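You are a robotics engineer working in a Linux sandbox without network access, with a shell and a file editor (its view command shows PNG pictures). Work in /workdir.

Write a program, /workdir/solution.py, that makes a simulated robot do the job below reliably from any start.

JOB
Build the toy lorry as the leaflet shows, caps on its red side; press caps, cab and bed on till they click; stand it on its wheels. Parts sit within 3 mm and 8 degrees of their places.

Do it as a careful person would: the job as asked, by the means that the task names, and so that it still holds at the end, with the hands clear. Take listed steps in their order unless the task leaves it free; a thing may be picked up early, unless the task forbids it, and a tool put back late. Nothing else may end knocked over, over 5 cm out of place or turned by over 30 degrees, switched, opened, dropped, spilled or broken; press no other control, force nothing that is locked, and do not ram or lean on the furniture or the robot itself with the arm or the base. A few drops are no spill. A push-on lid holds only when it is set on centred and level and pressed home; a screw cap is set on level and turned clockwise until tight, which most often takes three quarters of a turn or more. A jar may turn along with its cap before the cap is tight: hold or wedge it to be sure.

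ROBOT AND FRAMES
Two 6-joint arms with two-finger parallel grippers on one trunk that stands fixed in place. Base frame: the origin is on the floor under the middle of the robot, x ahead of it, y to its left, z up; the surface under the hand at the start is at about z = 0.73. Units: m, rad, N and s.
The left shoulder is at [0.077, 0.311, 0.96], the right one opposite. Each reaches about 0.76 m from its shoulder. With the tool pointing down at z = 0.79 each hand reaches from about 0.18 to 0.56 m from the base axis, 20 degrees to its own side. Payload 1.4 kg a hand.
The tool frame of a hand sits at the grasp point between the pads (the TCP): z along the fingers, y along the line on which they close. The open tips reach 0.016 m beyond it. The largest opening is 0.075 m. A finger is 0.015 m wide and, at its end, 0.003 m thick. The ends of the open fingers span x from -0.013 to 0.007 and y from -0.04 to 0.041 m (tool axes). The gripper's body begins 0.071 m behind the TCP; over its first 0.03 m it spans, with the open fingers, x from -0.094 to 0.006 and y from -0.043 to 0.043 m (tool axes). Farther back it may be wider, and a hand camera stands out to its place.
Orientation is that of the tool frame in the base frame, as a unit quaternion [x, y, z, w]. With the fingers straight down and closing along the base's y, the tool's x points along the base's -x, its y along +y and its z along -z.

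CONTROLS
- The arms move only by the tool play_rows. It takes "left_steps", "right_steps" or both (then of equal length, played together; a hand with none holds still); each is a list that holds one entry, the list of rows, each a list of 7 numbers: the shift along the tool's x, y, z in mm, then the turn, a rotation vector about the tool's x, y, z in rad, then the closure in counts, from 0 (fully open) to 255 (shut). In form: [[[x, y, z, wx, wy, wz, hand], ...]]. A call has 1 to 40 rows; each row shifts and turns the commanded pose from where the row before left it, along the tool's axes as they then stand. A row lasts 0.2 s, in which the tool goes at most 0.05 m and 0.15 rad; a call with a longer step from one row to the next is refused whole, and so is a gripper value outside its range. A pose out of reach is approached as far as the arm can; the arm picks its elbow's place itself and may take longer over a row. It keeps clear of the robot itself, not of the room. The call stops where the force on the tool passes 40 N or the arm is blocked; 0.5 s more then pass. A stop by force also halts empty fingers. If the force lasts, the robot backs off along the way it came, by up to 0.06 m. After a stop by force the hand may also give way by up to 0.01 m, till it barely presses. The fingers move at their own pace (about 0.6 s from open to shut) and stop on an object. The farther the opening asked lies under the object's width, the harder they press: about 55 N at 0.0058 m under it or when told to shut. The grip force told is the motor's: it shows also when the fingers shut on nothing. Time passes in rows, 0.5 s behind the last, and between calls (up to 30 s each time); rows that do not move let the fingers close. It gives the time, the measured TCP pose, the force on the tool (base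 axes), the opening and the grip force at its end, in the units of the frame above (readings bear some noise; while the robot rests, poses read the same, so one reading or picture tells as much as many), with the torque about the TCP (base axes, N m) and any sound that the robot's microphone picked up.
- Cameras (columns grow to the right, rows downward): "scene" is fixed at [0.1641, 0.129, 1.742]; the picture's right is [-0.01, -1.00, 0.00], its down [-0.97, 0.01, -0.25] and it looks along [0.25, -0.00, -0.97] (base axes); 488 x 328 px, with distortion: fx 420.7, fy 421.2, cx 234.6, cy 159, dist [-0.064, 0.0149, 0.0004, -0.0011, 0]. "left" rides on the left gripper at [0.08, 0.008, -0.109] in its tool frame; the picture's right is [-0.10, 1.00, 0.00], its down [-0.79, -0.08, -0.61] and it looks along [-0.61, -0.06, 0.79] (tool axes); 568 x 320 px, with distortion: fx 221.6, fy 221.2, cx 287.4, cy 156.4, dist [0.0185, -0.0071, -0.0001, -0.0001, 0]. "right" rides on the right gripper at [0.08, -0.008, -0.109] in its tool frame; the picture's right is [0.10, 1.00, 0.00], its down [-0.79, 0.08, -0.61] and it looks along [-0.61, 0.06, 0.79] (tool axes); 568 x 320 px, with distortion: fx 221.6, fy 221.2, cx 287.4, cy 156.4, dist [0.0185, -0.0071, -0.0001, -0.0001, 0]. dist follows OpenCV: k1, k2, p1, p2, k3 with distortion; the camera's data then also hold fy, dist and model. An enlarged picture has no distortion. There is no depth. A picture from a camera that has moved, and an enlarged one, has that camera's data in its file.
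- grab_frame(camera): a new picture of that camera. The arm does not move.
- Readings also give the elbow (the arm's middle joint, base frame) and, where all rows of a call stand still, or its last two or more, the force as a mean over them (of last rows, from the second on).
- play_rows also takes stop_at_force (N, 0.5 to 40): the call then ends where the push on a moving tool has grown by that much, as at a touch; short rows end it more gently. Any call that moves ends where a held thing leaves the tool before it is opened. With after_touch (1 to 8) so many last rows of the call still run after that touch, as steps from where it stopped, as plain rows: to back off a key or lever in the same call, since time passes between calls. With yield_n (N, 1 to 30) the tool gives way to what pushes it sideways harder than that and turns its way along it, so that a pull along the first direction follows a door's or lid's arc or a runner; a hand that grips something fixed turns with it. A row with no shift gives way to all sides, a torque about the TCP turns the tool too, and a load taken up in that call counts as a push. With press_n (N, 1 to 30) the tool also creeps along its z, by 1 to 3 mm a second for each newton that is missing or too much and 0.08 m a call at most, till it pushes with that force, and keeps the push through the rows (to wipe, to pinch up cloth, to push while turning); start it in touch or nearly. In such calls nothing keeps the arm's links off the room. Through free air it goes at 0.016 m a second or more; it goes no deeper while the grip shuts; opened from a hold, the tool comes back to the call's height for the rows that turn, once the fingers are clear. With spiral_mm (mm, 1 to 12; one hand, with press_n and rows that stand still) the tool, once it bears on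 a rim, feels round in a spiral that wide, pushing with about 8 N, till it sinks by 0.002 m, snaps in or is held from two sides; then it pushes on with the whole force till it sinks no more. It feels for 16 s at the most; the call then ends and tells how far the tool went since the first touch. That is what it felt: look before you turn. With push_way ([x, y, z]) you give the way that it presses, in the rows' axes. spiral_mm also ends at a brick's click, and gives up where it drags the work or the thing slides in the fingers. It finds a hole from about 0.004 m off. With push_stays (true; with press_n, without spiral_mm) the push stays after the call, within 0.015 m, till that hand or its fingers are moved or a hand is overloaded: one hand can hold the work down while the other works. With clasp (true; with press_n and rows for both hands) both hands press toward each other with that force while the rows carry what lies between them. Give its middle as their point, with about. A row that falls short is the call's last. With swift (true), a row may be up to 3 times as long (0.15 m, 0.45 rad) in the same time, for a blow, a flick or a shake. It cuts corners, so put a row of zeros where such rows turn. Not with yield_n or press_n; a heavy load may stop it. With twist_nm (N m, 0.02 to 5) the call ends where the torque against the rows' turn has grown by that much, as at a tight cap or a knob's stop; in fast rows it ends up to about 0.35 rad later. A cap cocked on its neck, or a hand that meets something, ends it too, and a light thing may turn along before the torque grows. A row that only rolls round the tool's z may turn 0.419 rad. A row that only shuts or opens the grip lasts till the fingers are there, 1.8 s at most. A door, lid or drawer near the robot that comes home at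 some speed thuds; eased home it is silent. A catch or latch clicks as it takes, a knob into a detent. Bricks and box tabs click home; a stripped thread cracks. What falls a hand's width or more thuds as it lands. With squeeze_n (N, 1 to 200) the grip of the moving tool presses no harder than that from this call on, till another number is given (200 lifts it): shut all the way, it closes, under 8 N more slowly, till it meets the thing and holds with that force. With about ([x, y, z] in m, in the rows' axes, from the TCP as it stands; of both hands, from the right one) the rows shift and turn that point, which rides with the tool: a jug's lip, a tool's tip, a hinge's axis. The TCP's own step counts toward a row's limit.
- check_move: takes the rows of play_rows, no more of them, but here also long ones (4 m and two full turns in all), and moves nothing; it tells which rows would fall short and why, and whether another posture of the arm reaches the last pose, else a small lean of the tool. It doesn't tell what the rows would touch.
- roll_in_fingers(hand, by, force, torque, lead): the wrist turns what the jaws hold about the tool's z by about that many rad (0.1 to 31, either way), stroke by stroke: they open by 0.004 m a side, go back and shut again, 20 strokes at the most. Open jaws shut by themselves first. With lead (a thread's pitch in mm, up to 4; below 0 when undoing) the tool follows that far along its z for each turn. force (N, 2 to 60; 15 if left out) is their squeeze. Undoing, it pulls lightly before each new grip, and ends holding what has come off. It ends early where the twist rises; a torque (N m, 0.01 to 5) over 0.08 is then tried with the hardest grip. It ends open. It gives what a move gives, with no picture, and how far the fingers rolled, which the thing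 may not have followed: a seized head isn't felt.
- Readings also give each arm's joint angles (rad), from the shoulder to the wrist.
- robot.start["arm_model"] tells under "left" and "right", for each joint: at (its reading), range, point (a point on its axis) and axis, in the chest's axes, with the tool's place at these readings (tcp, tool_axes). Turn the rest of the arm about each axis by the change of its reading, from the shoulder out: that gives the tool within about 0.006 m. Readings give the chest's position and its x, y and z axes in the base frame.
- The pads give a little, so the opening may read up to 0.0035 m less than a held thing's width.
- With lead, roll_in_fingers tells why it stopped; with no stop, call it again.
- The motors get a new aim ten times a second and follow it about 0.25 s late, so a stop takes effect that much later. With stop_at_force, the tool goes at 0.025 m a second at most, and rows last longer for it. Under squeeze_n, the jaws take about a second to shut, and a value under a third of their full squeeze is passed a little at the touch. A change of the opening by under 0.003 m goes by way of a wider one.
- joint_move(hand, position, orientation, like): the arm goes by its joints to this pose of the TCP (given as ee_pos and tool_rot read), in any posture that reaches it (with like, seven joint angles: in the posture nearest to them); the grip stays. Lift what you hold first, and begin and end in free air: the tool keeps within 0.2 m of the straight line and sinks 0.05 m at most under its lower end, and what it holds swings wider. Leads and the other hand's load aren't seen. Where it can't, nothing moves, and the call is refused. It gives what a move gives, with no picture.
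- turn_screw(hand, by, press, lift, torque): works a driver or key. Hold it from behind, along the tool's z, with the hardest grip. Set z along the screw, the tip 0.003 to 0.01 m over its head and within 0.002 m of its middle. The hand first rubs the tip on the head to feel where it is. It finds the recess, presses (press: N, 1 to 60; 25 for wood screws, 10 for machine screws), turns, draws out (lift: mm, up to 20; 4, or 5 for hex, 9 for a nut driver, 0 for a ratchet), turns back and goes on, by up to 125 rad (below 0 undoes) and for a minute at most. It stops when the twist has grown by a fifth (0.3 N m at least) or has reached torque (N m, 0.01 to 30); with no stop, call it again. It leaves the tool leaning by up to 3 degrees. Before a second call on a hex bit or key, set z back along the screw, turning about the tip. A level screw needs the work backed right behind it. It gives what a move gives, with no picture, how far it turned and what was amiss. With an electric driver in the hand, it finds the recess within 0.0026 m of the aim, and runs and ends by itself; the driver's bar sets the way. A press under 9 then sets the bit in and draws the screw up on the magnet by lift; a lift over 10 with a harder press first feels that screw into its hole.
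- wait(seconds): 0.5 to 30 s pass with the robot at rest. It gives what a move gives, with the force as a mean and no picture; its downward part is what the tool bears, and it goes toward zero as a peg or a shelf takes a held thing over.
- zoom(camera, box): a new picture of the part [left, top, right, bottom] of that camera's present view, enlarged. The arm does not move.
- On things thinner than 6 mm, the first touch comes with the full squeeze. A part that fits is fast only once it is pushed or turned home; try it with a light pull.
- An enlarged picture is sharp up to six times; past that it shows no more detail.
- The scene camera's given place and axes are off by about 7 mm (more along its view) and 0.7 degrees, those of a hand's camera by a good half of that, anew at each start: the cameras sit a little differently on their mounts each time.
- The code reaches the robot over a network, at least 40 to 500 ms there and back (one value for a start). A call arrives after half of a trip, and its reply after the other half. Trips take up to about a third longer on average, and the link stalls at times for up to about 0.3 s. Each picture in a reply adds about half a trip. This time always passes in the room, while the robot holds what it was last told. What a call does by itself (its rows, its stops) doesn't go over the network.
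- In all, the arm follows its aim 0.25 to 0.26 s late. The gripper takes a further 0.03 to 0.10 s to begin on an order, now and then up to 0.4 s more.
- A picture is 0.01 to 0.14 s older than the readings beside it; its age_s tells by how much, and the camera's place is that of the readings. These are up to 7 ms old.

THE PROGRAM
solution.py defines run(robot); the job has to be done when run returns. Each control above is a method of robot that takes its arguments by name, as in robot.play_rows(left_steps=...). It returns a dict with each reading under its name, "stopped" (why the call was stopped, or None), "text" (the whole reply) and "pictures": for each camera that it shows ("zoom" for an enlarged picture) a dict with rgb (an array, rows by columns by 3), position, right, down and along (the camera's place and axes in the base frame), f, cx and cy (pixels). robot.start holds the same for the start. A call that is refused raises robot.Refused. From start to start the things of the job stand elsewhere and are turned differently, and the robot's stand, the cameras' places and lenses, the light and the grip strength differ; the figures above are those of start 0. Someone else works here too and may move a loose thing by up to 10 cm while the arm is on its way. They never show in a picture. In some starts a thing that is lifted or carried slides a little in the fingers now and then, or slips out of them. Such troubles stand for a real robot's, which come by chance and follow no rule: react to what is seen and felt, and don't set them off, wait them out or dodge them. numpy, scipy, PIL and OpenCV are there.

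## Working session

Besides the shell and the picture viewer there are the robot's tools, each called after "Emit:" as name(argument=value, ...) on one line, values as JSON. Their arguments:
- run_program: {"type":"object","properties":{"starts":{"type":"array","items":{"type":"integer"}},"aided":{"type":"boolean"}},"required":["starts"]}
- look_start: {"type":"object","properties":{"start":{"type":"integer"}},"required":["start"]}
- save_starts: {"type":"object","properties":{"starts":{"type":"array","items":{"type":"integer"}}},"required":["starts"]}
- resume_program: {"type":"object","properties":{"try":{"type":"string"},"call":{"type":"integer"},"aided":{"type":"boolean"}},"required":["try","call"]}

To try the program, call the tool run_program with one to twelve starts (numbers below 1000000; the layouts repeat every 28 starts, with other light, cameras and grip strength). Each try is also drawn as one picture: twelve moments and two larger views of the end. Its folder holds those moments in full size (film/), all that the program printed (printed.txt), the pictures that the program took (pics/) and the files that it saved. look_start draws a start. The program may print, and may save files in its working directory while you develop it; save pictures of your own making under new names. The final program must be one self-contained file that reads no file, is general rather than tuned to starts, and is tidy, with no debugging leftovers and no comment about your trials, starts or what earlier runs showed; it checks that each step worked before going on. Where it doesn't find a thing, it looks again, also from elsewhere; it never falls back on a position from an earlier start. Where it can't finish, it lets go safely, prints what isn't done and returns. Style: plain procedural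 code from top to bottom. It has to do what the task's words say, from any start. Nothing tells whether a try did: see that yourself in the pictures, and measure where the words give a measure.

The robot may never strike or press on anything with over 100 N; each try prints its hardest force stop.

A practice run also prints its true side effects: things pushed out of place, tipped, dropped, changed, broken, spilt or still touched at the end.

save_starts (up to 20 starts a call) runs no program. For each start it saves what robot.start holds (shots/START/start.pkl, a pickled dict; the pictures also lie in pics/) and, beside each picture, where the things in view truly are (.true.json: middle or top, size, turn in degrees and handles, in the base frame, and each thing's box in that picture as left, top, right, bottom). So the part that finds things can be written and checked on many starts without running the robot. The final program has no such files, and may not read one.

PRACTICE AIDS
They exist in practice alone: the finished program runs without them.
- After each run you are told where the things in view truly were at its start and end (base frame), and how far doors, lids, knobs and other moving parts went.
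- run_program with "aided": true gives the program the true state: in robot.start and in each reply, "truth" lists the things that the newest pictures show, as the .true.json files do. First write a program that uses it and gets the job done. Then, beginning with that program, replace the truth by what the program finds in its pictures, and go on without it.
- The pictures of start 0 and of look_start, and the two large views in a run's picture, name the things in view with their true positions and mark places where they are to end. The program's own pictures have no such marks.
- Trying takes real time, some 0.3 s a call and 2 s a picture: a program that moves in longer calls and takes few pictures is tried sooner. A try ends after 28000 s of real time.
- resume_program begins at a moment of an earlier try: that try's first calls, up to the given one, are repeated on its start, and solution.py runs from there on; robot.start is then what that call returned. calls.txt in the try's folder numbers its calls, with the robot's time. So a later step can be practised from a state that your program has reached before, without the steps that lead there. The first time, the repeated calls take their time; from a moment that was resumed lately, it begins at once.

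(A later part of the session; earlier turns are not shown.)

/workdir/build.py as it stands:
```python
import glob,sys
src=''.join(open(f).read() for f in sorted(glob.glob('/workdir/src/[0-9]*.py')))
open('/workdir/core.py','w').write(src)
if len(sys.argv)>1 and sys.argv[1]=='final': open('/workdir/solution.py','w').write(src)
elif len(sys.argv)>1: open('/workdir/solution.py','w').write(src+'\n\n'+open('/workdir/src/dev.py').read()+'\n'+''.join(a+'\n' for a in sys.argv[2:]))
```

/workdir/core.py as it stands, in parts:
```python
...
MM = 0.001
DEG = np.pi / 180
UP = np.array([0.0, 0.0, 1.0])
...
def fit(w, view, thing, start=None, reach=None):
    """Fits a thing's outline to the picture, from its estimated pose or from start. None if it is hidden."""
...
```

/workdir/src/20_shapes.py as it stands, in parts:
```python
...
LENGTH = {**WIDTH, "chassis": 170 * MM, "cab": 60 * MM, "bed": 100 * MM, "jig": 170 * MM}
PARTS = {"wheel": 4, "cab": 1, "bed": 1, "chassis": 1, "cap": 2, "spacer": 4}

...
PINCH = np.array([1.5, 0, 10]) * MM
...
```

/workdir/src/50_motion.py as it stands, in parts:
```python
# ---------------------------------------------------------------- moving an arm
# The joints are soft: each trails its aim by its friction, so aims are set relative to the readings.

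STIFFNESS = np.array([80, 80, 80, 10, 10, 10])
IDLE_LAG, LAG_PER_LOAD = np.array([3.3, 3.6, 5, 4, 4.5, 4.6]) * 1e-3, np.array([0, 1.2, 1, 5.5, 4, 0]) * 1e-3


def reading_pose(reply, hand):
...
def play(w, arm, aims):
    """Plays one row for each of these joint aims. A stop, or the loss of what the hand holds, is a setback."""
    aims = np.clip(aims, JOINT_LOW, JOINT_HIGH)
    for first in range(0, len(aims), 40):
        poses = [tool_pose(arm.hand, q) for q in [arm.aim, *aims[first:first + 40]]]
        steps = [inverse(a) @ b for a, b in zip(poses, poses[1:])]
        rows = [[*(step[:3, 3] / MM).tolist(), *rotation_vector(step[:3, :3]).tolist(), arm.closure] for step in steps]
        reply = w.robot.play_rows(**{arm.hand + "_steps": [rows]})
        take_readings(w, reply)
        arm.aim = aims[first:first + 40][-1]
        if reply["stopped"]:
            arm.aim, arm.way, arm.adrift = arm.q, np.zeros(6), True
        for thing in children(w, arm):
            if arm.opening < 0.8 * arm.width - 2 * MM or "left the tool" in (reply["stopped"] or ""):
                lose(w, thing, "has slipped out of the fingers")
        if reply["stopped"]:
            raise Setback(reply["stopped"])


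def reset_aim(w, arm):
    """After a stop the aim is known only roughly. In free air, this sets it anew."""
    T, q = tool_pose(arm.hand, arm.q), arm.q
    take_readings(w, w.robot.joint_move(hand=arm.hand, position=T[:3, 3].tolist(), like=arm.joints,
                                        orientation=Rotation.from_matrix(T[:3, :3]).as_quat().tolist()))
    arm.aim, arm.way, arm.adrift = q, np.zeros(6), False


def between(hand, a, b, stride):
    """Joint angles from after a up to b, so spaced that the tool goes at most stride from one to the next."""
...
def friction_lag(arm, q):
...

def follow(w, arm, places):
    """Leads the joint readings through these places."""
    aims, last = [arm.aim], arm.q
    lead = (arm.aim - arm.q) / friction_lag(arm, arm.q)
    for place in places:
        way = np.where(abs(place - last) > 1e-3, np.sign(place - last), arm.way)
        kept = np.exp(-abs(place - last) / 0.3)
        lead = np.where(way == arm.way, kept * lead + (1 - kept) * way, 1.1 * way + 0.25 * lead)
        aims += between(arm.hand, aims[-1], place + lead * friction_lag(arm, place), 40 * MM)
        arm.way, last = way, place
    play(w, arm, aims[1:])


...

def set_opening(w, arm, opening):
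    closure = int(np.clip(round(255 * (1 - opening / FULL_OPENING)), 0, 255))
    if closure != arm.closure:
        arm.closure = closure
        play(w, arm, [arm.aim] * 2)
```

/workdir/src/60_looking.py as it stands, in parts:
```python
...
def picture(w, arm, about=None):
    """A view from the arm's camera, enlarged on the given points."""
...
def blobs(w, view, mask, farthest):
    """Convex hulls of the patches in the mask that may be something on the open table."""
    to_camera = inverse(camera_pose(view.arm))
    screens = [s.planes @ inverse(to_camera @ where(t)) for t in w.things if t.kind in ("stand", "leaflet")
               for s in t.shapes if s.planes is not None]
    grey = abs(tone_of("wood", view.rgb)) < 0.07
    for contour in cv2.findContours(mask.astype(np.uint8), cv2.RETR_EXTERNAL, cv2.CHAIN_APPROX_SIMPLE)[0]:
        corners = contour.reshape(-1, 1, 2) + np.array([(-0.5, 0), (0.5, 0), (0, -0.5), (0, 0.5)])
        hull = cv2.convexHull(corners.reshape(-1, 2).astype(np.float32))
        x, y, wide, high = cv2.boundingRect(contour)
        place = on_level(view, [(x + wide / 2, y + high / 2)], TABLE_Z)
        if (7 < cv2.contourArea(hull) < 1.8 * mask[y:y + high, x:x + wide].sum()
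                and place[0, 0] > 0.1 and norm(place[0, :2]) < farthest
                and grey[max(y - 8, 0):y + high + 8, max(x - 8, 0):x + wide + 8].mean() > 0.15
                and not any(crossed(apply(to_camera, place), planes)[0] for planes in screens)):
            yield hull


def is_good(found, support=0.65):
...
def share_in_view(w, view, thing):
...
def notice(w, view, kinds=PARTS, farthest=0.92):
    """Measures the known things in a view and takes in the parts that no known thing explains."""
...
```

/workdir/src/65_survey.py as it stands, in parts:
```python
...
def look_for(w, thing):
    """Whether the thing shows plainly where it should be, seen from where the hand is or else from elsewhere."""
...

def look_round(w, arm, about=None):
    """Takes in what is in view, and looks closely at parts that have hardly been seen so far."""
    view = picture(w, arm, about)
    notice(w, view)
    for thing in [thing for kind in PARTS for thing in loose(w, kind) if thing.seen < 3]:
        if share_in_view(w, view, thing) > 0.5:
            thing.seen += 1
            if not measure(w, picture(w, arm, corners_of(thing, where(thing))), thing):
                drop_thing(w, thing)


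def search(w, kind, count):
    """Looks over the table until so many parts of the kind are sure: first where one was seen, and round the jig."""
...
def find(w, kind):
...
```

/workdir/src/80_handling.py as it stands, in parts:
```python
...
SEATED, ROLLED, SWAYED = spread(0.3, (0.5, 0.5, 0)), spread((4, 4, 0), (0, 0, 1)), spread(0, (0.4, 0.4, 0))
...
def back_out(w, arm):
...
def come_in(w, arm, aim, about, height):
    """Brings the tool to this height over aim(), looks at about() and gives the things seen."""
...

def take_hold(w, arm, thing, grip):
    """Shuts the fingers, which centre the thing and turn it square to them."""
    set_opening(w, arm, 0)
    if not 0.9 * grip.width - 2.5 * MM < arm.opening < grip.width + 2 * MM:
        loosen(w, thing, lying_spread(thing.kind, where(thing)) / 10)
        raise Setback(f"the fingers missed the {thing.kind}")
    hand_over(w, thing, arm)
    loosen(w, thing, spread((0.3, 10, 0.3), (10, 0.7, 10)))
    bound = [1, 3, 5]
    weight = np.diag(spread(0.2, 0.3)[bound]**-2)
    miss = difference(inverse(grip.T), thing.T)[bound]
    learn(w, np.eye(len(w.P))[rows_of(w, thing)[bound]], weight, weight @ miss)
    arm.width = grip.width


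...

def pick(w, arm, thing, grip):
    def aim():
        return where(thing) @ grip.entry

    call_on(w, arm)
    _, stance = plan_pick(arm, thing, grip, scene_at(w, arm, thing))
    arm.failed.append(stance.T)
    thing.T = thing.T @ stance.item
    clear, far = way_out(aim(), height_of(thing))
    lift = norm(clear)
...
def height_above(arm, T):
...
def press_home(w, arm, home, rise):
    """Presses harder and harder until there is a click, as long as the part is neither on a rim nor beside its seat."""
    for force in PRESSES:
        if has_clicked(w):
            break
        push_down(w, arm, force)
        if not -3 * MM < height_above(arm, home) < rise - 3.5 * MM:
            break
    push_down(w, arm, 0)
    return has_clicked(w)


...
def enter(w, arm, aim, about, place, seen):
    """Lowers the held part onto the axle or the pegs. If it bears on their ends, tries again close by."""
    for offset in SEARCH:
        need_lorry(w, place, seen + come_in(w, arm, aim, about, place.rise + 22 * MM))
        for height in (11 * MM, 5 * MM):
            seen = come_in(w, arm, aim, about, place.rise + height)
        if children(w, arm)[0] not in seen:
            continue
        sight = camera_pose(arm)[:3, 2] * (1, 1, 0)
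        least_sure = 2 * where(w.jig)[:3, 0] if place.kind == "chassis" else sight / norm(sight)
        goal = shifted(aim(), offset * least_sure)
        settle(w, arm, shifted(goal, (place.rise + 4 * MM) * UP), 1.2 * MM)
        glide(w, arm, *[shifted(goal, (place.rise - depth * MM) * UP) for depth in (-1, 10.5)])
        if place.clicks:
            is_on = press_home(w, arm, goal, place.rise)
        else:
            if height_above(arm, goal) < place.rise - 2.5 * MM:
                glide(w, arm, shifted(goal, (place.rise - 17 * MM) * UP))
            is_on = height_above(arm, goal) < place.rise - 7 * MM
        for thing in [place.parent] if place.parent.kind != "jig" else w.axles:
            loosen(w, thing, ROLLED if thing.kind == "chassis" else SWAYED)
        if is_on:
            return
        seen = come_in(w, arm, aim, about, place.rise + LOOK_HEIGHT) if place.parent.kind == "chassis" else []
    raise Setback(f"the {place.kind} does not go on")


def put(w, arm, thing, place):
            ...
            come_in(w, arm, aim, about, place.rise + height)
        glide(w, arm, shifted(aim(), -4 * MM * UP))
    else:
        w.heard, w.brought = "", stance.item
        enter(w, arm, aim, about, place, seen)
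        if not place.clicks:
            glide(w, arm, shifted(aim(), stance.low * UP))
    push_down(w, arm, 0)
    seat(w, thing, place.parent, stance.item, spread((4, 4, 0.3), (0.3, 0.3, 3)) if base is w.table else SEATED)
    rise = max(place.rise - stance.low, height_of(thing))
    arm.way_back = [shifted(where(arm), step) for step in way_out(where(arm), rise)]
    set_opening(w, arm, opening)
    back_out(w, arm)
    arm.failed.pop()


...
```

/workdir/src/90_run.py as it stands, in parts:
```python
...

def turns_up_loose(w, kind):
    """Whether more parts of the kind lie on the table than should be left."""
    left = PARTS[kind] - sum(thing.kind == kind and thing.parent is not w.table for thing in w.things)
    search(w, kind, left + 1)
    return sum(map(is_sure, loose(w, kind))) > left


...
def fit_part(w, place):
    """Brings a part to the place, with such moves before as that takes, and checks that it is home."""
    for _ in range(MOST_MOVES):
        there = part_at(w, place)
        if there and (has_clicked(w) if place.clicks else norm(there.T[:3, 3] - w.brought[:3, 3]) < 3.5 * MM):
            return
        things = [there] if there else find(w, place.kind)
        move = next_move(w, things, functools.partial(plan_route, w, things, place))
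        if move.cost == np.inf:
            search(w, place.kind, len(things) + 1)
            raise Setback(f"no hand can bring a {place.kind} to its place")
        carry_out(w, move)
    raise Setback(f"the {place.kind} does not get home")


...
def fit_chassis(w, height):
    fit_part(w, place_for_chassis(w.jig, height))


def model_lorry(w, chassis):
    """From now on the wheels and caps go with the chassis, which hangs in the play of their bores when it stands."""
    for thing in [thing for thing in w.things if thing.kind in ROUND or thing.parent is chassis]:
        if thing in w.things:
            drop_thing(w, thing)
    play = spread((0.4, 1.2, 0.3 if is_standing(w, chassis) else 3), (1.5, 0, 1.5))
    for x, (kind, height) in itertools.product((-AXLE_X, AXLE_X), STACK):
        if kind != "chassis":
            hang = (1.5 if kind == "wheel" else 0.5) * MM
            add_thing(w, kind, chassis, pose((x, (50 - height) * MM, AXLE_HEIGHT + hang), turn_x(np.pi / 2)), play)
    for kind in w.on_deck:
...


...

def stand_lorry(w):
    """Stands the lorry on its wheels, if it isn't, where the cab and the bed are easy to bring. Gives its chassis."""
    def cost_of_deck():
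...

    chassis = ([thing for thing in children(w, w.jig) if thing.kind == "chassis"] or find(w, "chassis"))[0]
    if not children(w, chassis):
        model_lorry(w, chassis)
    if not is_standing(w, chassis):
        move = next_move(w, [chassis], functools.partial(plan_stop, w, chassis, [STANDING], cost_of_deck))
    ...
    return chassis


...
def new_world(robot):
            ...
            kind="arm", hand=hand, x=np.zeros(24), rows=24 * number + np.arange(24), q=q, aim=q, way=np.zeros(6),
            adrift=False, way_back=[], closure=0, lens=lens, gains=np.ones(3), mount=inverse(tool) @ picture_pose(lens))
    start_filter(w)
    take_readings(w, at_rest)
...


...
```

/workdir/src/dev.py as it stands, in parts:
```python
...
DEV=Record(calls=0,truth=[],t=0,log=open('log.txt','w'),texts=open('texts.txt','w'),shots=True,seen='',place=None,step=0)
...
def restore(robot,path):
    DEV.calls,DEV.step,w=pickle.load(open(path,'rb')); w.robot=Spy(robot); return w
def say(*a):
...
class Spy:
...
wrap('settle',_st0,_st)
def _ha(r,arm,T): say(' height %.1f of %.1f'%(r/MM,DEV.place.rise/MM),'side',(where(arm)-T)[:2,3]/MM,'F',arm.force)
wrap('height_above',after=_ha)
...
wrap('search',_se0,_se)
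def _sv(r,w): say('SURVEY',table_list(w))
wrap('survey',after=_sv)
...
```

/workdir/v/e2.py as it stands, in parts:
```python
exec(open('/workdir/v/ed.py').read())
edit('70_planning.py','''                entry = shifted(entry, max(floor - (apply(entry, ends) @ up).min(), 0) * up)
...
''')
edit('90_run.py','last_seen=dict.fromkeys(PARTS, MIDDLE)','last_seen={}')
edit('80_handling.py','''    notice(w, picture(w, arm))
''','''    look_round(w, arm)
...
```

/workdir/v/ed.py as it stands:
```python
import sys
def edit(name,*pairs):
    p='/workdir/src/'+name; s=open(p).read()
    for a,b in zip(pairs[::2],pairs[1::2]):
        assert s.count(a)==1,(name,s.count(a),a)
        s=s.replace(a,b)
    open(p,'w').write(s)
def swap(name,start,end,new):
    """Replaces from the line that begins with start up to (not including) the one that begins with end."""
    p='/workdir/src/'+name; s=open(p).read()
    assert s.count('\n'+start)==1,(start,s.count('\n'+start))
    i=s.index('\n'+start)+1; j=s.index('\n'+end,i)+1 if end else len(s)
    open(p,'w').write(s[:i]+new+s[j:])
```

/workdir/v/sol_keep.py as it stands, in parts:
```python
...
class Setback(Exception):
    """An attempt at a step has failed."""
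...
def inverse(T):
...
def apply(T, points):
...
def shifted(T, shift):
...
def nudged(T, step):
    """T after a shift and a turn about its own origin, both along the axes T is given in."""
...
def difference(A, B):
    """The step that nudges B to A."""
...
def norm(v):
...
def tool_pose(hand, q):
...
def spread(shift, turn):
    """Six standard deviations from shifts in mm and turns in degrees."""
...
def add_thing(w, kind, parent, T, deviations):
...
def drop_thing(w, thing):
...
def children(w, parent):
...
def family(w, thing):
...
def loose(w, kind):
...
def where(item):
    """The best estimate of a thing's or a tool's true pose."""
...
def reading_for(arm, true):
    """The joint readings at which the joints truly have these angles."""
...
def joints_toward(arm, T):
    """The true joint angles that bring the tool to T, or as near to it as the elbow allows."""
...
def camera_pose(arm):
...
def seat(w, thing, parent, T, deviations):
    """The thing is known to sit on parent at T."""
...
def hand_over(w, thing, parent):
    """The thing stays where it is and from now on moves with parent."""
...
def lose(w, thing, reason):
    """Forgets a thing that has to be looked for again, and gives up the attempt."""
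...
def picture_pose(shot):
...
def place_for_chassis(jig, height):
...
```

```bash
cd /workdir && rm -rf src_bak5 && cp -r src src_bak5 && cat > v/e1.py <<'E'
exec(open('/workdir/v/ed.py').read())
edit('20_shapes.py',
'''PARTS = {"wheel": 4,''','''WEIGHT = {"wheel": 0.35, "spacer": 0, "cap": 0, "chassis": 0.85, "cab": 0.7, "bed": 0.5}
PARTS = {"wheel": 4,''')
edit('50_motion.py',
'''            arm.aim, arm.way, arm.adrift = arm.q, np.zeros(6), True
''','''            arm.aim, arm.way, arm.load, arm.adrift = arm.q, np.zeros(6), 0, True
''',
'''    arm.aim, arm.way, arm.adrift = q, np.zeros(6), False
''','''    arm.aim, arm.way, arm.load, arm.adrift = q, np.zeros(6), 0, False
''',
'''# The joints are soft: each trails its aim by its friction, so aims are set relative to the readings.
''','''# The joints are soft: each trails its aim by its friction and its load, so aims are set relative to the readings.
''',
'''np.array([0, 1.2, 1, 5.5, 4, 0]) * 1e-3
''','''np.array([0, 1.2, 1, 5.5, 4, 0]) * 1e-3
SLOWING_DOWN = np.r_[0:16:4, 16:1000:10] * MM
''')
swap('50_motion.py','def follow(','def set_opening(','''def sag(arm, q, load):
    """How far the joints give under this weight at the pinch point."""
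    heights = [apply(tool_pose(arm.hand, q + step), PINCH)[2] for step in np.eye(7, 6) * 1e-5]
    return load * (heights[6] - heights[:6]) / 1e-5 / STIFFNESS


def weight_held(w, arm):
    return sum(WEIGHT[member.kind] for thing in children(w, arm) for member in family(w, thing))


def follow(w, arm, places):
    """Leads the joint readings through these places."""
    aims, last = [arm.aim], arm.q
    lead = (arm.aim - arm.q + sag(arm, arm.q, arm.load)) / friction_lag(arm, arm.q)
    arm.load = weight_held(w, arm)
    for place in places:
        moves = abs(place - last) > 1e-3
        way = np.where(moves, np.sign(place - last), arm.way)
        kept = np.exp(-abs(place - last) / 0.3)
        lead = np.where(way == arm.way, kept * lead + (1 - kept) * way, 1.1 * way + 0.25 * lead)
        aim = place + lead * friction_lag(arm, place) - sag(arm, place, arm.load)
        aims += between(arm.hand, aims[-1], aim, 40 * MM)
        arm.way, last = way, np.where(moves, place, last)
    play(w, arm, aims[1:])


def glide(w, arm, *goals):
    """Moves the tool along straight lines through these true poses, slowly as it comes to each."""
    poses = []
    for start, goal in zip((where(arm),) + goals, goals):
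        step = difference(goal, start)
        length = max(norm(step[:3]), 0.1 * norm(step[3:]), MM)
        poses += [nudged(start, step * (1 - left / length)) for left in SLOWING_DOWN[SLOWING_DOWN < length][::-1]]
    follow(w, arm, [reading_for(arm, joints_toward(arm, T)) for T in poses])


def push_down(w, arm, force):
    """Sets the joint aims so far beyond where the joints are that the hand pushes down with this force."""
    arm.way, arm.load = np.zeros(6), weight_held(w, arm)
    aim = arm.q + sag(arm, arm.q, force - arm.load)
    play(w, arm, between(arm.hand, arm.aim, aim, 10 * MM) + [aim])


''')
edit('80_handling.py',
'''    push_down(w, arm, 0)
    seat(w, thing, place.parent, stance.item, spread((4, 4, 0.3), (0.3, 0.3, 3)) if base is w.table else SEATED)
''','''    seat(w, thing, place.parent, stance.item, spread((4, 4, 0.3), (0.3, 0.3, 3)) if base is w.table else SEATED)
    push_down(w, arm, 0)
''',
'''    take_hold(w, arm, thing, grip)
    arm.failed.pop()
    arm.way_back = [shifted(where(arm), (lift + 15 * MM) * UP)]
    back_out(w, arm)
''','''    parent = thing.parent
    take_hold(w, arm, thing, grip)
    raised = shifted(where(arm), (lift + 15 * MM) * UP)
    if parent is not w.table and not works_loose(w, arm):
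        hand_over(w, thing, parent)
        raise Setback(f"the {thing.kind} binds")
    arm.failed.pop()
    arm.way_back = [raised]
    back_out(w, arm)
''',
'''def pick(w, arm, thing, grip):
''','''def works_loose(w, arm):
    """Lifts the held thing by little steps till it is free. Where it binds, the arm goes slack and tries anew."""
    start, risen = where(arm), 0
    for _ in range(10):
        glide(w, arm, shifted(start, (risen + 7 * MM) * UP))
        if height_above(arm, start) < risen + 2.5 * MM:
            push_down(w, arm, 0)
        risen = height_above(arm, start)
        if risen > 15 * MM:
            return True
    return False


def pick(w, arm, thing, grip):
''')
edit('90_run.py','''            adrift=False, way_back=[], closure=0, lens=lens, gains=np.ones(3), mount=inverse(tool) @ picture_pose(lens))
''','''            load=0, adrift=False, way_back=[], closure=0, lens=lens, gains=np.ones(3),
            mount=inverse(tool) @ picture_pose(lens))
''')
edit('dev.py',"say(' height %.1f of %.1f'%(r/MM,DEV.place.rise/MM),'side',(where(arm)-T)[:2,3]/MM,'F',arm.force)",
"say(' height %.1f of %.1f'%(r/MM,DEV.place.rise/MM if DEV.place else 0),'side',(where(arm)-T)[:2,3]/MM,'turn',difference(where(arm),T)[3:]/DEG,'F',arm.force)",
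"open(path,'rb')); w.robot=Spy(robot); return w","open(path,'rb')); w.robot=Spy(robot); [a.__dict__.setdefault('load',0) for a in w.arms.values()]; return w")
E
python3 v/e1.py && python3 build.py dev && for s in 15 16 17 18 19; do grep -n "STEP 13 " runs/028_start$s/log.txt; done; grep "STEP 13 " -A22 runs/028_start18/log.txt | cut -c1-200
```

```text
270: 459   610 STEP 13 stand_lorry cpu 103
261: 434   593 STEP 13 stand_lorry cpu 90
271: 444   506 STEP 13 stand_lorry cpu 89
289: 477   721 STEP 13 stand_lorry cpu 93
263: 451   582 STEP 13 stand_lorry cpu 91
 477   721 STEP 13 stand_lorry cpu 93
 477   721 MOVE cost 22.1 ('chassis', 'table') cpu 4
 477   721 PICK chassis left [546.8 -86.4 798. ] up [-0. -1.  0.] dir 223.0 gripcost 0.0 w44
 480   736  at lean 89 q [-53.  55. 111. -81. -52. -89.] | cha+0.91/2.8 jig+1.00/2.5 whe+0.94/2.0 cap+0.82/1.1 whe+0.92/0.8 whe+1.00/2.6 cap+0.93/0.3
 481   736  check True tool z 149 | cha+0.88/1.9 jig+0.99/2.1 whe+0.91/0.5 cap+0.97/1.3 whe+0.98/0.5 whe+0.80/0.5 cap+0.86/0.7
 483   740  check True tool z 109 | cha+0.88/1.4 whe+0.98/0.9 spa+1.00/0.9 spa+1.00/0.3 whe+0.91/1.2 cap+1.00/0.6 whe+0.97/0.9 spa+1.00/0.3 whe+0.68/2.2 cap+1.00/0.9
 485   743 NUDGED chassis [-4.7 -5.4 -3.1 -0.1  0.2 -0.9] 0.85/4.5 -> 0.83/2.2
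 485   743 NUDGED cap [ 3.9  5.2  1.7 -0.3 -0.2  0.7] 1.00/4.7 -> 1.00/1.6
 485   743  check True tool z 69 | cab+0.37/1.5 cha+0.83/2.2 spa+0.92/0.2 whe+1.00/0.8 cap+1.00/1.6 spa+1.00/0.1 whe+1.00/3.8
 487   745 NUDGED chassis [-1.1 -1.5 -2.3 -0.1  0.2 -0.2] 0.86/5.5 -> 0.86/1.3
 487   745  check True tool z 69 | cha+0.86/1.4 spa+0.92/0.9 whe+1.00/1.2 cap+1.00/1.9 spa+1.00/0.6 whe+1.00/2.1
 491   751  settled 4 [-0.2  0.5 -1.5]
 492   751  check True tool z 67 | cha+0.77/2.5 spa+0.92/0.2 whe+0.97/2.9 spa+1.00/0.6
 492   751  settled 0 [-0.8 -0.3  0.9]
 495   756  held 43.7 [-0.7 -0.1  0.2] [ 0.3 -1.8  0. ] (0.89, 2.58, 0.53)
 495   756 PUT chassis on table
 496   759 STOPPED stopped in row 6 (left hand): the force on the tool passed its limit at 40 N (the readings are from after the stop); the commanded pose is now the measured one
 496   759 HEARD heard: pop, pop
 496   759 SETBACK stopped in row 6 (left hand): the force on the tool passed its limit at 40 N (the readings are from after the stop); the commanded pose is now the measured one
 496   759 PUT chassis on table
 497   762 STOPPED stopped in row 5 (left hand): the held thing left the tool; the commanded pose is now the measured one
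 497   762 SETBACK the chassis has slipped out of the fingers
 498   767 HEARD heard: snap
```

```bash
cd /workdir && ls runs/028_start18/*.pkl | tail -4 && python3 build.py dev "RESUME='028_start18/w0477.pkl'" && head -3 runs/028_start18/calls.txt && grep -n "^47[6-8]" runs/028_start18/calls.txt | cut -c1-150
```

```text
runs/028_start18/w0409.pkl
runs/028_start18/w0440.pkl
runs/028_start18/w0477.pkl
runs/028_start18/w0837.pkl
1 2.8 s wait
2 3.2 s grab_frame
3 3.8 s grab_frame
476:476 720.6 s play_rows
477:477 721.0 s zoom
478:478 730.1 s play_rows
```

Emit:
resume_program(try="028_start18", call=477, aided=true)

```text
start 18: the program ran to its end; ended at 1035 s after 194 calls; force stops 0; side effects: none; picture: runs/030_start18/film.png
truly, at the start (base frame, m): lorry chassis middle [0.395, -0.018, 0.742], turned 7.0 degrees; steel axle middle [0.55, -0.035, 0.799], turned -90.0 degrees; toy wheel middle [0.576, 0.222, 0.737], turned 12.0 degrees; short spacer middle [0.712, 0.174, 0.737], turned 56.0 degrees; toy wheel middle [0.388, -0.228, 0.737], turned -177.0 degrees; short spacer middle [0.621, 0.022, 0.737], turned -91.0 degrees; steel axle middle [0.55, -0.145, 0.799], turned -90.0 degrees; toy wheel middle [0.446, 0.142, 0.737], turned -147.0 degrees; toy wheel middle [0.414, 0.312, 0.737], turned 149.0 degrees; short spacer middle [0.425, 0.07, 0.737], turned -57.0 degrees; red cap middle [0.544, -0.267, 0.737], turned 123.0 degrees; red cap middle [0.492, -0.36, 0.737], turned 136.0 degrees; lorry cab middle [0.473, -0.137, 0.755], turned 92.0 degrees; load bed middle [0.31, -0.356, 0.744], turned -62.0 degrees
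truly, at the end (base frame, m): lorry chassis middle [0.385, 0.024, 0.758], turned -120.0 degrees; toy wheel middle [0.375, 0.094, 0.756], turned 60.0 degrees; short spacer middle [0.332, -0.008, 0.755], turned -120.0 degrees; toy wheel middle [0.451, 0.05, 0.756], turned 60.0 degrees; short spacer middle [0.383, -0.038, 0.755], turned 60.0 degrees; steel axle middle [0.413, 0.072, 0.755], turned 60.0 degrees; toy wheel middle [0.395, -0.045, 0.756], turned 60.0 degrees; short spacer middle [0.387, 0.087, 0.755], turned 60.0 degrees; toy wheel middle [0.319, -0.001, 0.756], turned -120.0 degrees; short spacer middle [0.439, 0.057, 0.755], turned 60.0 degrees; red cap middle [0.362, 0.101, 0.755], turned -120.0 degrees; red cap middle [0.307, 0.006, 0.755], turned -121.0 degrees; lorry cab middle [0.359, -0.021, 0.789], turned -120.0 degrees; load bed middle [0.402, 0.053, 0.778], turned 60.0 degrees
Setback: the bed has slipped out of the fingers.
Setback: the bed does not go on.
The lorry is built and stands on its wheels.
```

```bash
cd /workdir && cut -c1-210 runs/030_start18/log.txt | sed -n 1,140p
```

```text
 477     0 STEP 13 stand_lorry cpu 1
 477     0 MOVE cost 22.1 ('chassis', 'table') cpu 5
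 477     0 PICK chassis left [546.8 -86.4 798. ] up [-0. -1.  0.] dir 223.0 gripcost 0.0 w44
 480   736  at lean 89 q [-53.  55. 111. -80. -52. -89.] | cha+0.89/3.0 jig+0.98/2.4 whe+0.97/1.9 cap+0.95/1.1 whe+0.97/0.8 whe+0.81/2.5 cap+0.86/0.3
 481   736  check True tool z 150 | cha+0.90/2.0 jig+1.00/2.2 whe+0.92/0.6 cap+1.00/1.5 whe+1.00/0.5 whe+0.71/0.9 cap+0.90/0.3
 483   740  check True tool z 109 | cha+0.90/1.2 whe+1.00/1.1 spa+0.93/0.9 spa+1.00/0.3 whe+0.89/1.0 cap+1.00/0.6 whe+1.00/0.8 spa+1.00/0.3 whe+0.68/2.0 cap+1.00/0.7
 485   744  check True tool z 67 | cab+0.33/1.8 cha+0.74/4.3 spa+0.77/0.3 whe+1.00/0.8 cap+1.00/0.4 spa+1.00/0.2 whe+1.00/3.6
 487   746  check True tool z 71 | cha+0.91/3.7 spa+0.92/0.1 whe+0.99/0.7 cap+1.00/0.3 spa+1.00/0.2 spa+1.00/0.6 whe+1.00/2.1
 488   749  settled 1 [0.8 0.2 1.9]
 489   749  check True tool z 67 | cha+0.95/3.3 spa+1.00/0.2 whe+1.00/0.7 spa+1.00/0.4 spa+1.00/0.1
 489   749  settled 0 [-0.9 -0.4  0.9]
 491   753  height 6.0 of 0.0 side [0.1 0.2] turn [-0.2 -0.3  0. ] F [ 0.3 -0.5 -4.2]
 491   753  height 6.0 of 0.0 side [0.1 0.2] turn [-0.2 -0.3  0. ] F [ 0.3 -0.5 -4.2]
 492   754  height 8.3 of 0.0 side [ 0.  -0.8] turn [ 0.7  0.8 -0. ] F [ 1.7 -2.9 -4.5]
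 493   756  push 0 F [ 1.  -1.9 -3. ] at 
 493   756  height 7.4 of 0.0 side [-0.6 -0.9] turn [ 0.7  0.9 -0.1] F [ 1.  -1.9 -3. ]
 494   757  height 10.8 of 0.0 side [0.1 0.6] turn [ 0.2  0.3 -0.1] F [ 3.7 -3.5 -5. ]
 494   757  height 10.8 of 0.0 side [0.1 0.6] turn [ 0.2  0.3 -0.1] F [ 3.7 -3.5 -5. ]
 495   758  height 18.0 of 0.0 side [-1.1 -1.6] turn [-0.2 -0.2 -0.4] F [ 0.8 -0.7 -2.5]
 495   758  height 18.0 of 0.0 side [-1.1 -1.6] turn [-0.2 -0.2 -0.4] F [ 0.8 -0.7 -2.5]
 497   760 NUDGED wheel [-0.9  0.2 -1.9  0.2 -0.2 -0.3] 0.94/4.6 -> 0.94/4.6
 497   760  held 43.7 [-0.4  0.1 -1.6] [ 0.  -0.1  0.2] (0.79, 0.18, 0.49)
 497   760 PUT chassis on table
 500   774 NUDGED wheel [-1.2  0.8 -0.5 -0.  -0.1 -0. ] 0.90/4.9 -> 0.90/4.9
 500   774  at lean 0 q [-48.  42.  86.  47.   1.  74.] | cab+0.69/0.8 cha+0.98/0.8 jig+1.00/2.0 whe+0.90/5.0 spa+1.00/0.6 spa+1.00/1.0 whe-0.98/5.3
 503   778  in h32 miss [-2.2 -0.2 -3.7]  | cab+0.70/0.6 cha+0.98/0.5 jig+1.00/0.6 whe+0.95/2.7 spa+0.94/0.3 spa+0.75/0.8 whe-1.00/6.0
 505   780  in h10 miss [-0.1 -0.7  0.8]  | cab+0.87/0.8 cha+1.00/0.1 whe+1.00/2.2 spa+0.94/0.4 spa+0.92/0.4 whe-0.97/5.8
 507   784  push 0 F [-0.6 -0.4  0.8] at 
 510   789  look_for chassis True [371.5  26.6  15.6] cab+0.74/0.9 cha+1.00/1.5 whe+1.00/0.8 spa+1.00/0.2 spa+0.83/0.8 whe+0.98/1.5 cap+1.00/0.5 spa+1.00/1.1 whe+0.95/1.7
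 510   789 STEP 14 fit_on_deck cab cpu 11
 510   789 MOVE cost 2.7 ('cab', 'chassis') cpu 0
 510   789 PICK cab right [ 460.9 -134.9  730.1] up [ 0. -0.  1.] dir 905 gripcost 0.0 w46
 514   800  at lean 10 q [ 20.  40.  79.  61.   8. 108.] | cab+0.54/1.0 bed+0.83/1.1 jig+1.00/0.7
 515   800  check True tool z 120 | cab+0.48/1.0
 517   804  check True tool z 86 | cab+0.48/0.8
 519   808  check True tool z 43 | cab+0.48/1.1
 522   812  settled 3 [ 0.3  0.1 -0.1]
 523   812  check True tool z 36 | cab+0.48/2.2
 523   812  settled 0 [-0.7 -1.6  0.7]
 526   818  held 45.3 [-1.9 -0.1 -0.2] [ 0.2  0.  -0.1] (0.99, 1.57, 0.65)
 526   818 PUT cab on chassis
 528   824  at lean 10 q [ 44.  33.  93.  42.  -4. -15.] | cab+0.98/0.4 cha+1.00/0.9 jig+1.00/2.0 whe+1.00/1.2 whe+1.00/1.5
 531   828  in h29 miss [-1.6 -0.2 -0.2]  err[ 1.1 -0.6  0.9] tilt0/0 | cab+1.00/0.6 cha+1.00/0.7 whe+1.00/0.9 whe+1.00/0.6 cap+1.00/0.3
 533   830  in h18 miss [-0.2 -0.7  0.3]  err[ 0.8 -0.1  0.4] tilt0/0 | cab+1.00/0.6 cha+1.00/0.7 whe+0.99/0.9 whe+1.00/0.4 cap+1.00/0.1
 535   832  in h12 miss [ 1.1 -1.2  0.2]  err[ 0.3 -0.6 -0.7] tilt0/0 | cab+1.00/0.5 cha+1.00/1.5 whe+1.00/1.5 spa+0.73/0.2 whe+1.00/0.8 cap+1.00/0.3
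 539   838  settled 4 [-0.2 -0.   0.6]
 541   841 HEARD heard: snap
 541   841  push 7 F [ 1.1 -1.1  3.4] at [52.8 -0.9 17.6]
 541   841  height -0.4 of 7.0 side [-0.6  0.6] turn [-0.   0.1  0.4] F [ 1.1 -1.1  3.4]
 542   843  push 0 F [-0.4 -0.3  1.1] at [51.7 -1.2 19. ]
 543   844  push 0 F [ 0.9 -0.3 -0.2] at 
 546   849 STEP 15 fit_on_deck bed cpu 15
 546   849 MOVE cost 1.4 ('bed', 'chassis') cpu 0
 546   849 PICK bed right [ 299.5 -355.9  730. ] up [ 0. -0.  1.] dir 0 gripcost 0.0 w54
 549   856  at lean 20 q [-11.  -0. 142.  23.  14.  50.] | bed+0.97/1.4
 550   856 NUDGED bed [ 1.1 -2.8  1.2 -0.3  0.  -0.1] 1.00/7.0 -> 1.00/1.1
 550   856  check True tool z 94 | bed+1.00/1.1
 552   860  check True tool z 60 | bed+1.00/1.4
 554   863  check True tool z 37 | bed+1.00/1.1
 555   865  settled 1 [0.7 0.1 0.3]
 556   865  check True tool z 31 | bed+1.00/1.1
 556   865  settled 0 [-0.6  0.1  0.2]
 559   870  held 53.0 [ 0.5  0.  -0.8] [ 0.  -0.   0.1] (1.0, 1.45, 0.87)
 559   870 PUT bed on chassis
 560   874 STOPPED stopped in row 13 (right hand): the held thing left the tool; the commanded pose is now the measured one
 560   874 HEARD heard: thud
 560   874 SETBACK the bed has slipped out of the fingers
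 567   884 NOTICED bed [ 380.8 -229.8    0. ] [-0.  0.  1.] 1 (0.74, 0.21, 1.0)
 568   884 NUDGED bed [-1.4 -3.9 -0.5  0.   0.1  0. ] 0.99/5.6 -> 0.99/0.8
 568   884 SEARCHED bed 1 calls 8 cha91(372,27) jig52(538,-87) lea0(680,-218 up[-0.  1.  0.]) bed3(380,-233)
 568   884 MOVE cost 5.2 ('bed', 'chassis') cpu 0
 568   884 PICK bed right [ 380.1 -233.1  730. ] up [ 0. -0.  1.] dir 0 gripcost 0.0 w54
 571   890  at lean 40 q [ 19.   6. 144.  -7.  22.  31.] | jig+1.00/1.2 bed+0.97/1.6
 572   890  check True tool z 91 | bed+0.97/1.6
 574   894  check True tool z 58 | bed+0.84/3.9
 576   897  check True tool z 33 | bed+0.97/2.8
 580   903  settled 4 [1.1 0.2 0.5]
 581   903  check True tool z 29 | bed+0.89/3.2
 581   903  settled 0 [ 0.5 -0.2  0.9]
 584   908  held 53.0 [-0.9 -0.1 -0.3] [ 0.2  0.  -0. ] (0.95, 2.72, 0.92)
 584   908 PUT bed on chassis
 586   913  at lean 40 q [ 44.  30. 108.   0. -11. -12.] | whe+1.00/1.4 bed+0.96/2.3
 589   916  in h29 miss [ 1.9 -1.3 -0.2]  err[-1.4  0.8 -0.3] tilt0/0 | bed+0.96/0.9
 591   919  in h18 miss [ 1.1 -0.8 -0.4]  err[-0.6 -0.7 -0.1] tilt0/0 | cab+0.99/1.1 bed+0.97/1.2
 593   921  in h12 miss [ 0.2 -0.6  0.1]  err[-0.7  0.2 -0.5] tilt0/0 | cab+1.00/1.1
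 595   924  in h29 miss [0.5 0.  3.6]  err[-0.9 -0.5 -0.2] tilt0/0 | cab+1.00/2.1 whe+1.00/1.4 bed+0.97/0.7
 597   926  in h18 miss [-3.  -2.9 -5.2]  err[-0.3 -0.3 -1.2] tilt1/0 | whe+1.00/1.8 bed+0.97/0.7
 599   929  in h12 miss [1.7 2.3 2.6]  err[-0.3  0.2 -0.2] tilt0/0 | cab+1.00/1.4
 601   932  in h29 miss [-0.6  1.   3.7]  err[-0.9 -0.6 -0.3] tilt0/0 | cab+0.99/1.4 whe+1.00/1.3 bed+0.97/0.6
 603   934  in h18 miss [-0.3 -1.  -1.9]  err[-0.1 -0.4 -0.6] tilt0/0 | cab+0.99/1.8 bed+0.94/1.0
 605   936  in h12 miss [ 0.2 -0.2 -0.1]  err[-0.8 -0.3 -0.4] tilt0/0 | cab+1.00/1.1
 607   939  in h29 miss [0.1 0.3 3. ]  err[-0.7 -0.8 -0.5] tilt0/0 | whe+1.00/1.4 bed+0.97/0.5
 609   941  in h18 miss [-2.6 -2.  -4.6]  err[-0.7 -0.4 -0.8] tilt1/0 | whe+1.00/1.6 bed+0.95/0.6
 611   944  in h12 miss [1.4 1.4 2.4]  err[-1.   0.1 -0.9] tilt0/0 | cab+1.00/0.8
 613   946  in h29 miss [ 1.4 -0.5  3.8]  err[-1.   0.  -0.3] tilt0/0 | cab+1.00/1.6 whe+1.00/1.4 bed+0.95/0.5
 615   949  in h18 miss [ 0.  -1.  -2.8]  err[-0.4 -0.4 -0.6] tilt1/0 | cab+1.00/1.5 bed+0.94/0.6
 617   951  in h12 miss [1.7 0.7 1.7]  err[-0.3 -0.1 -0.2] tilt0/0 | cab+0.99/1.6
 619   954  in h29 miss [0.5 0.1 3.3]  err[-1.  -0.6  0.2] tilt0/0 | whe+1.00/1.2 bed+0.97/0.4
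 621   956  in h18 miss [-2.1 -2.  -4.8]  err[-1.2 -1.3 -1.6] tilt1/0 | bed+0.97/0.4
 623   959  in h12 miss [1.2 0.9 2.7]  err[-0.7 -0.4 -0.2] tilt0/0 | cab+1.00/1.3
 623   959 SETBACK the bed does not go on
 624   961  push 0 F [-0.6 -0.2 -0.3] at [-32.1  -0.9  28.1]
 625   963 PUT bed on table
 627   967  at lean 40 q [ -0.  13. 139.   2. -35. -51.] | cab+0.95/1.3 cha+0.81/0.1 jig+1.00/2.0 whe+0.94/0.7 bed+0.98/1.4
 630   971  in h32 miss [-0.1 -0.6  0.3]  | cab+0.96/0.4 cha+0.81/0.4 jig+1.00/0.6 whe+0.83/1.1 whe+1.00/0.8 bed+0.98/1.4
 632   974  in h10 miss [ 0.1  0.6 -0.2]  | cha+0.90/0.6 jig+1.00/1.0 whe+1.00/0.6 bed+0.95/1.3
 634   978  push 0 F [ 0.4 -0.7  1.8] at 
 636   982 MOVE cost 5.4 ('bed', 'chassis') cpu 0
 636   982 PICK bed right [ 375. -225.  730.] up [0. 0. 1.] dir 0 gripcost 0.0 w54
 639   986  at lean 10 q [ 14.  21. 116.  33.  -8. -44.] | jig+1.00/0.3 whe+0.83/0.6 bed+1.00/0.5
 640   986  check True tool z 95 | bed+1.00/0.8
 642   990  check True tool z 59 | bed+1.00/0.7
 644   993  check True tool z 36 | bed+1.00/0.8
 646   996  settled 2 [-0.8 -0.3  0.2]
 647   996  check True tool z 30 | bed+1.00/2.2
 647   996  settled 0 [ 0.1 -0.7  1. ]
 650  1001  held 53.0 [ 1.   0.  -0.6] [-0.1  0.1  0.1] (1.0, 2.35, 0.84)
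 650  1001 PUT bed on chassis
 652  1005  at lean 10 q [ 47.  54.  57.  56.  -4. -12.] | whe+1.00/0.8 bed+1.00/0.8
 655  1008  in h29 miss [2.2 2.6 4.2]  err[ 0.1 -0.2 -0.7] tilt1/0 | whe+1.00/0.4 cap+1.00/0.4 bed+1.00/0.8
 657  1010  in h18 miss [0.5 1.5 0.2]  err[-0.9 -0.1 -0.7] tilt1/0 | whe+1.00/0.5 whe+1.00/0.3 cap+1.00/0.5 bed+1.00/0.8
 659  1013  in h12 miss [-1.  -0.6 -1. ]  err[-0.4 -0.8 -0.5] tilt0/0 | whe+0.97/0.6 whe+1.00/0.4 cap+1.00/0.5 bed+1.00/0.9
 663  1018  settled 4 [-0.5  1.1  0.3]
 665  1021 HEARD heard: snap
 665  1021  push 7 F [-1.7 -2.   3.5] at [-32.4  -0.6  16.8]
 665  1021  height -1.2 of 7.0 side [-0.8 -0.1] turn [-0.1 -0.   0.1] F [-1.7 -2.   3.5]
 666  1023  push 0 F [-0.8 -0.6  0.5] at [-33.4   0.1  18.5]
 667  1024  push 0 F [-1.2 -1.  -0.8] at 
 670  1029 STEP 16 clear_hands cpu 31
```

```bash
cd /workdir && python3 mont.py v/m.png 2 1.0 runs/030_start18/o0591.jpg runs/030_start18/o0593.jpg
```

```text
(no output)
```

View /workdir/v/m.png

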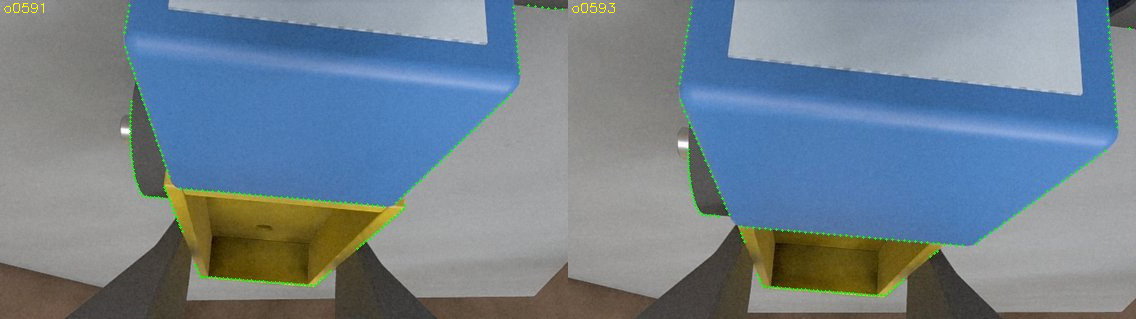

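```bash
cd /workdir && cat > v/e2.py <<'E'
exec(open('/workdir/v/ed.py').read())
edit('80_handling.py',
'''        for height in (11 * MM, 5 * MM):
            seen = come_in(w, arm, aim, about, place.rise + height)
        if children''','''        seen = [thing for height in (11, 5) for thing in come_in(w, arm, aim, about, place.rise + height * MM)]
        if children''')
edit('60_looking.py',
'''        if (7 < cv2.contourArea(hull) < 1.8 * mask[y:y + high, x:x + wide].sum()
                and place[0, 0] > 0.1 and norm(place[0, :2]) < farthest
''','''        sight = place[0] - camera_pose(view.arm)[:3, 3]
        if (7 < cv2.contourArea(hull) < 1.8 * mask[y:y + high, x:x + wide].sum()
                and place[0, 0] > 0.1 and norm(place[0, :2]) < farthest and -sight[2] > 0.3 * norm(sight)
''')
edit('65_survey.py',
'''def look_round(w, arm, about=None):
    """Takes in what is in view, and looks closely at parts that have hardly been seen so far."""
    view = picture(w, arm, about)
    notice(w, view)
''','''def is_as_expected(w, view):
    """Where several known things are in view, at least one of them shows in its place."""
    due = [thing for thing in w.things if thing.seen > 2 and share_in_view(w, view, thing) > 0.6]
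    return len(due) < 2 or any(is_good(fit(w, view, thing), 0.8) for thing in due)


def look_round(w, arm, about=None):
    """Takes in what is in view, and looks closely at parts that have hardly been seen so far."""
    for _ in range(8):
        view = picture(w, arm, about)
        if is_as_expected(w, view):
            break
    notice(w, view)
''')
edit('90_run.py',
'''def turns_up_loose(w, kind):
    """Whether more parts of the kind lie on the table than should be left."""
    left = PARTS[kind] - sum(thing.kind == kind and thing.parent is not w.table for thing in w.things)
    search(w, kind, left + 1)
    return sum(map(is_sure, loose(w, kind))) > left
''','''def parts_left(w, kind):
    return PARTS[kind] - sum(thing.kind == kind and thing.parent is not w.table for thing in w.things)


def turns_up_loose(w, kind):
    """Whether more parts of the kind lie on the table than should be left."""
    search(w, kind, parts_left(w, kind) + 1)
    return sum(map(is_sure, loose(w, kind))) > parts_left(w, kind)
''',
'''            search(w, place.kind, len(things) + 1)
''','''            for thing in loose(w, place.kind):
                thing.seen = 0
            search(w, place.kind, parts_left(w, place.kind))
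''',
'''    fit_part(w, place_for_chassis(w.jig, height))
''','''    fit_part(w, place_for_chassis(w.jig, height))
    w.stacked = w.brought
''',
'''    chassis = ([thing for thing in children(w, w.jig) if thing.kind == "chassis"] or find(w, "chassis"))[0]
    if not children(w, chassis):
        model_lorry(w, chassis)
    if not''','''    chassis = find_lorry(w)
    if not''',
'''        model_lorry(w, chassis)
        if not look_for(w, chassis):
            lose(w, chassis, "does not stand where it was put")
''','''        if not shows_as_lorry(w, chassis):
            lose(w, chassis, "does not stand where it was put")
''',
'''def stand_lorry(w):
''','''def shows_as_lorry(w, chassis):
    """Whether the chassis shows where it should be, and a wheel with it."""
    model_lorry(w, chassis)
    return look_for(w, chassis) and any(part.seen for part in children(w, chassis) if part.kind == "wheel")


def find_lorry(w):
    """The lorry's chassis: where it is known to be, else on the jig, else somewhere on the table."""
    for thing in w.things:
        if thing.kind == "chassis" and children(w, thing):
            return thing
    on_jig = [thing for thing in children(w, w.jig) if thing.kind == "chassis"]
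    chassis = on_jig[0] if on_jig else add_thing(w, "chassis", w.jig, w.stacked, spread(1, 0.5))
    while not shows_as_lorry(w, chassis):
        drop_thing(w, chassis)
        if chassis.parent is w.table:
            raise Setback("the lorry is not to be seen")
        chassis = find(w, "chassis")[0]
    return chassis


def stand_lorry(w):
''')
edit('dev.py',"[a.__dict__.setdefault('load',0) for a in w.arms.values()]; return w","[a.__dict__.setdefault('load',0) for a in w.arms.values()]; w.__dict__.setdefault('stacked',([t.T for t in w.things if t.kind=='chassis']+[None])[0]); return w",
"def _sv(r,w)","def _ie(r,w,view):\n    if not r: say('UNEXPECTED view')\nwrap('is_as_expected',after=_ie)\ndef _sv(r,w)")
E
python3 v/e2.py && python3 build.py dev && python3 -c "import core"
```

```text
(no output)
```

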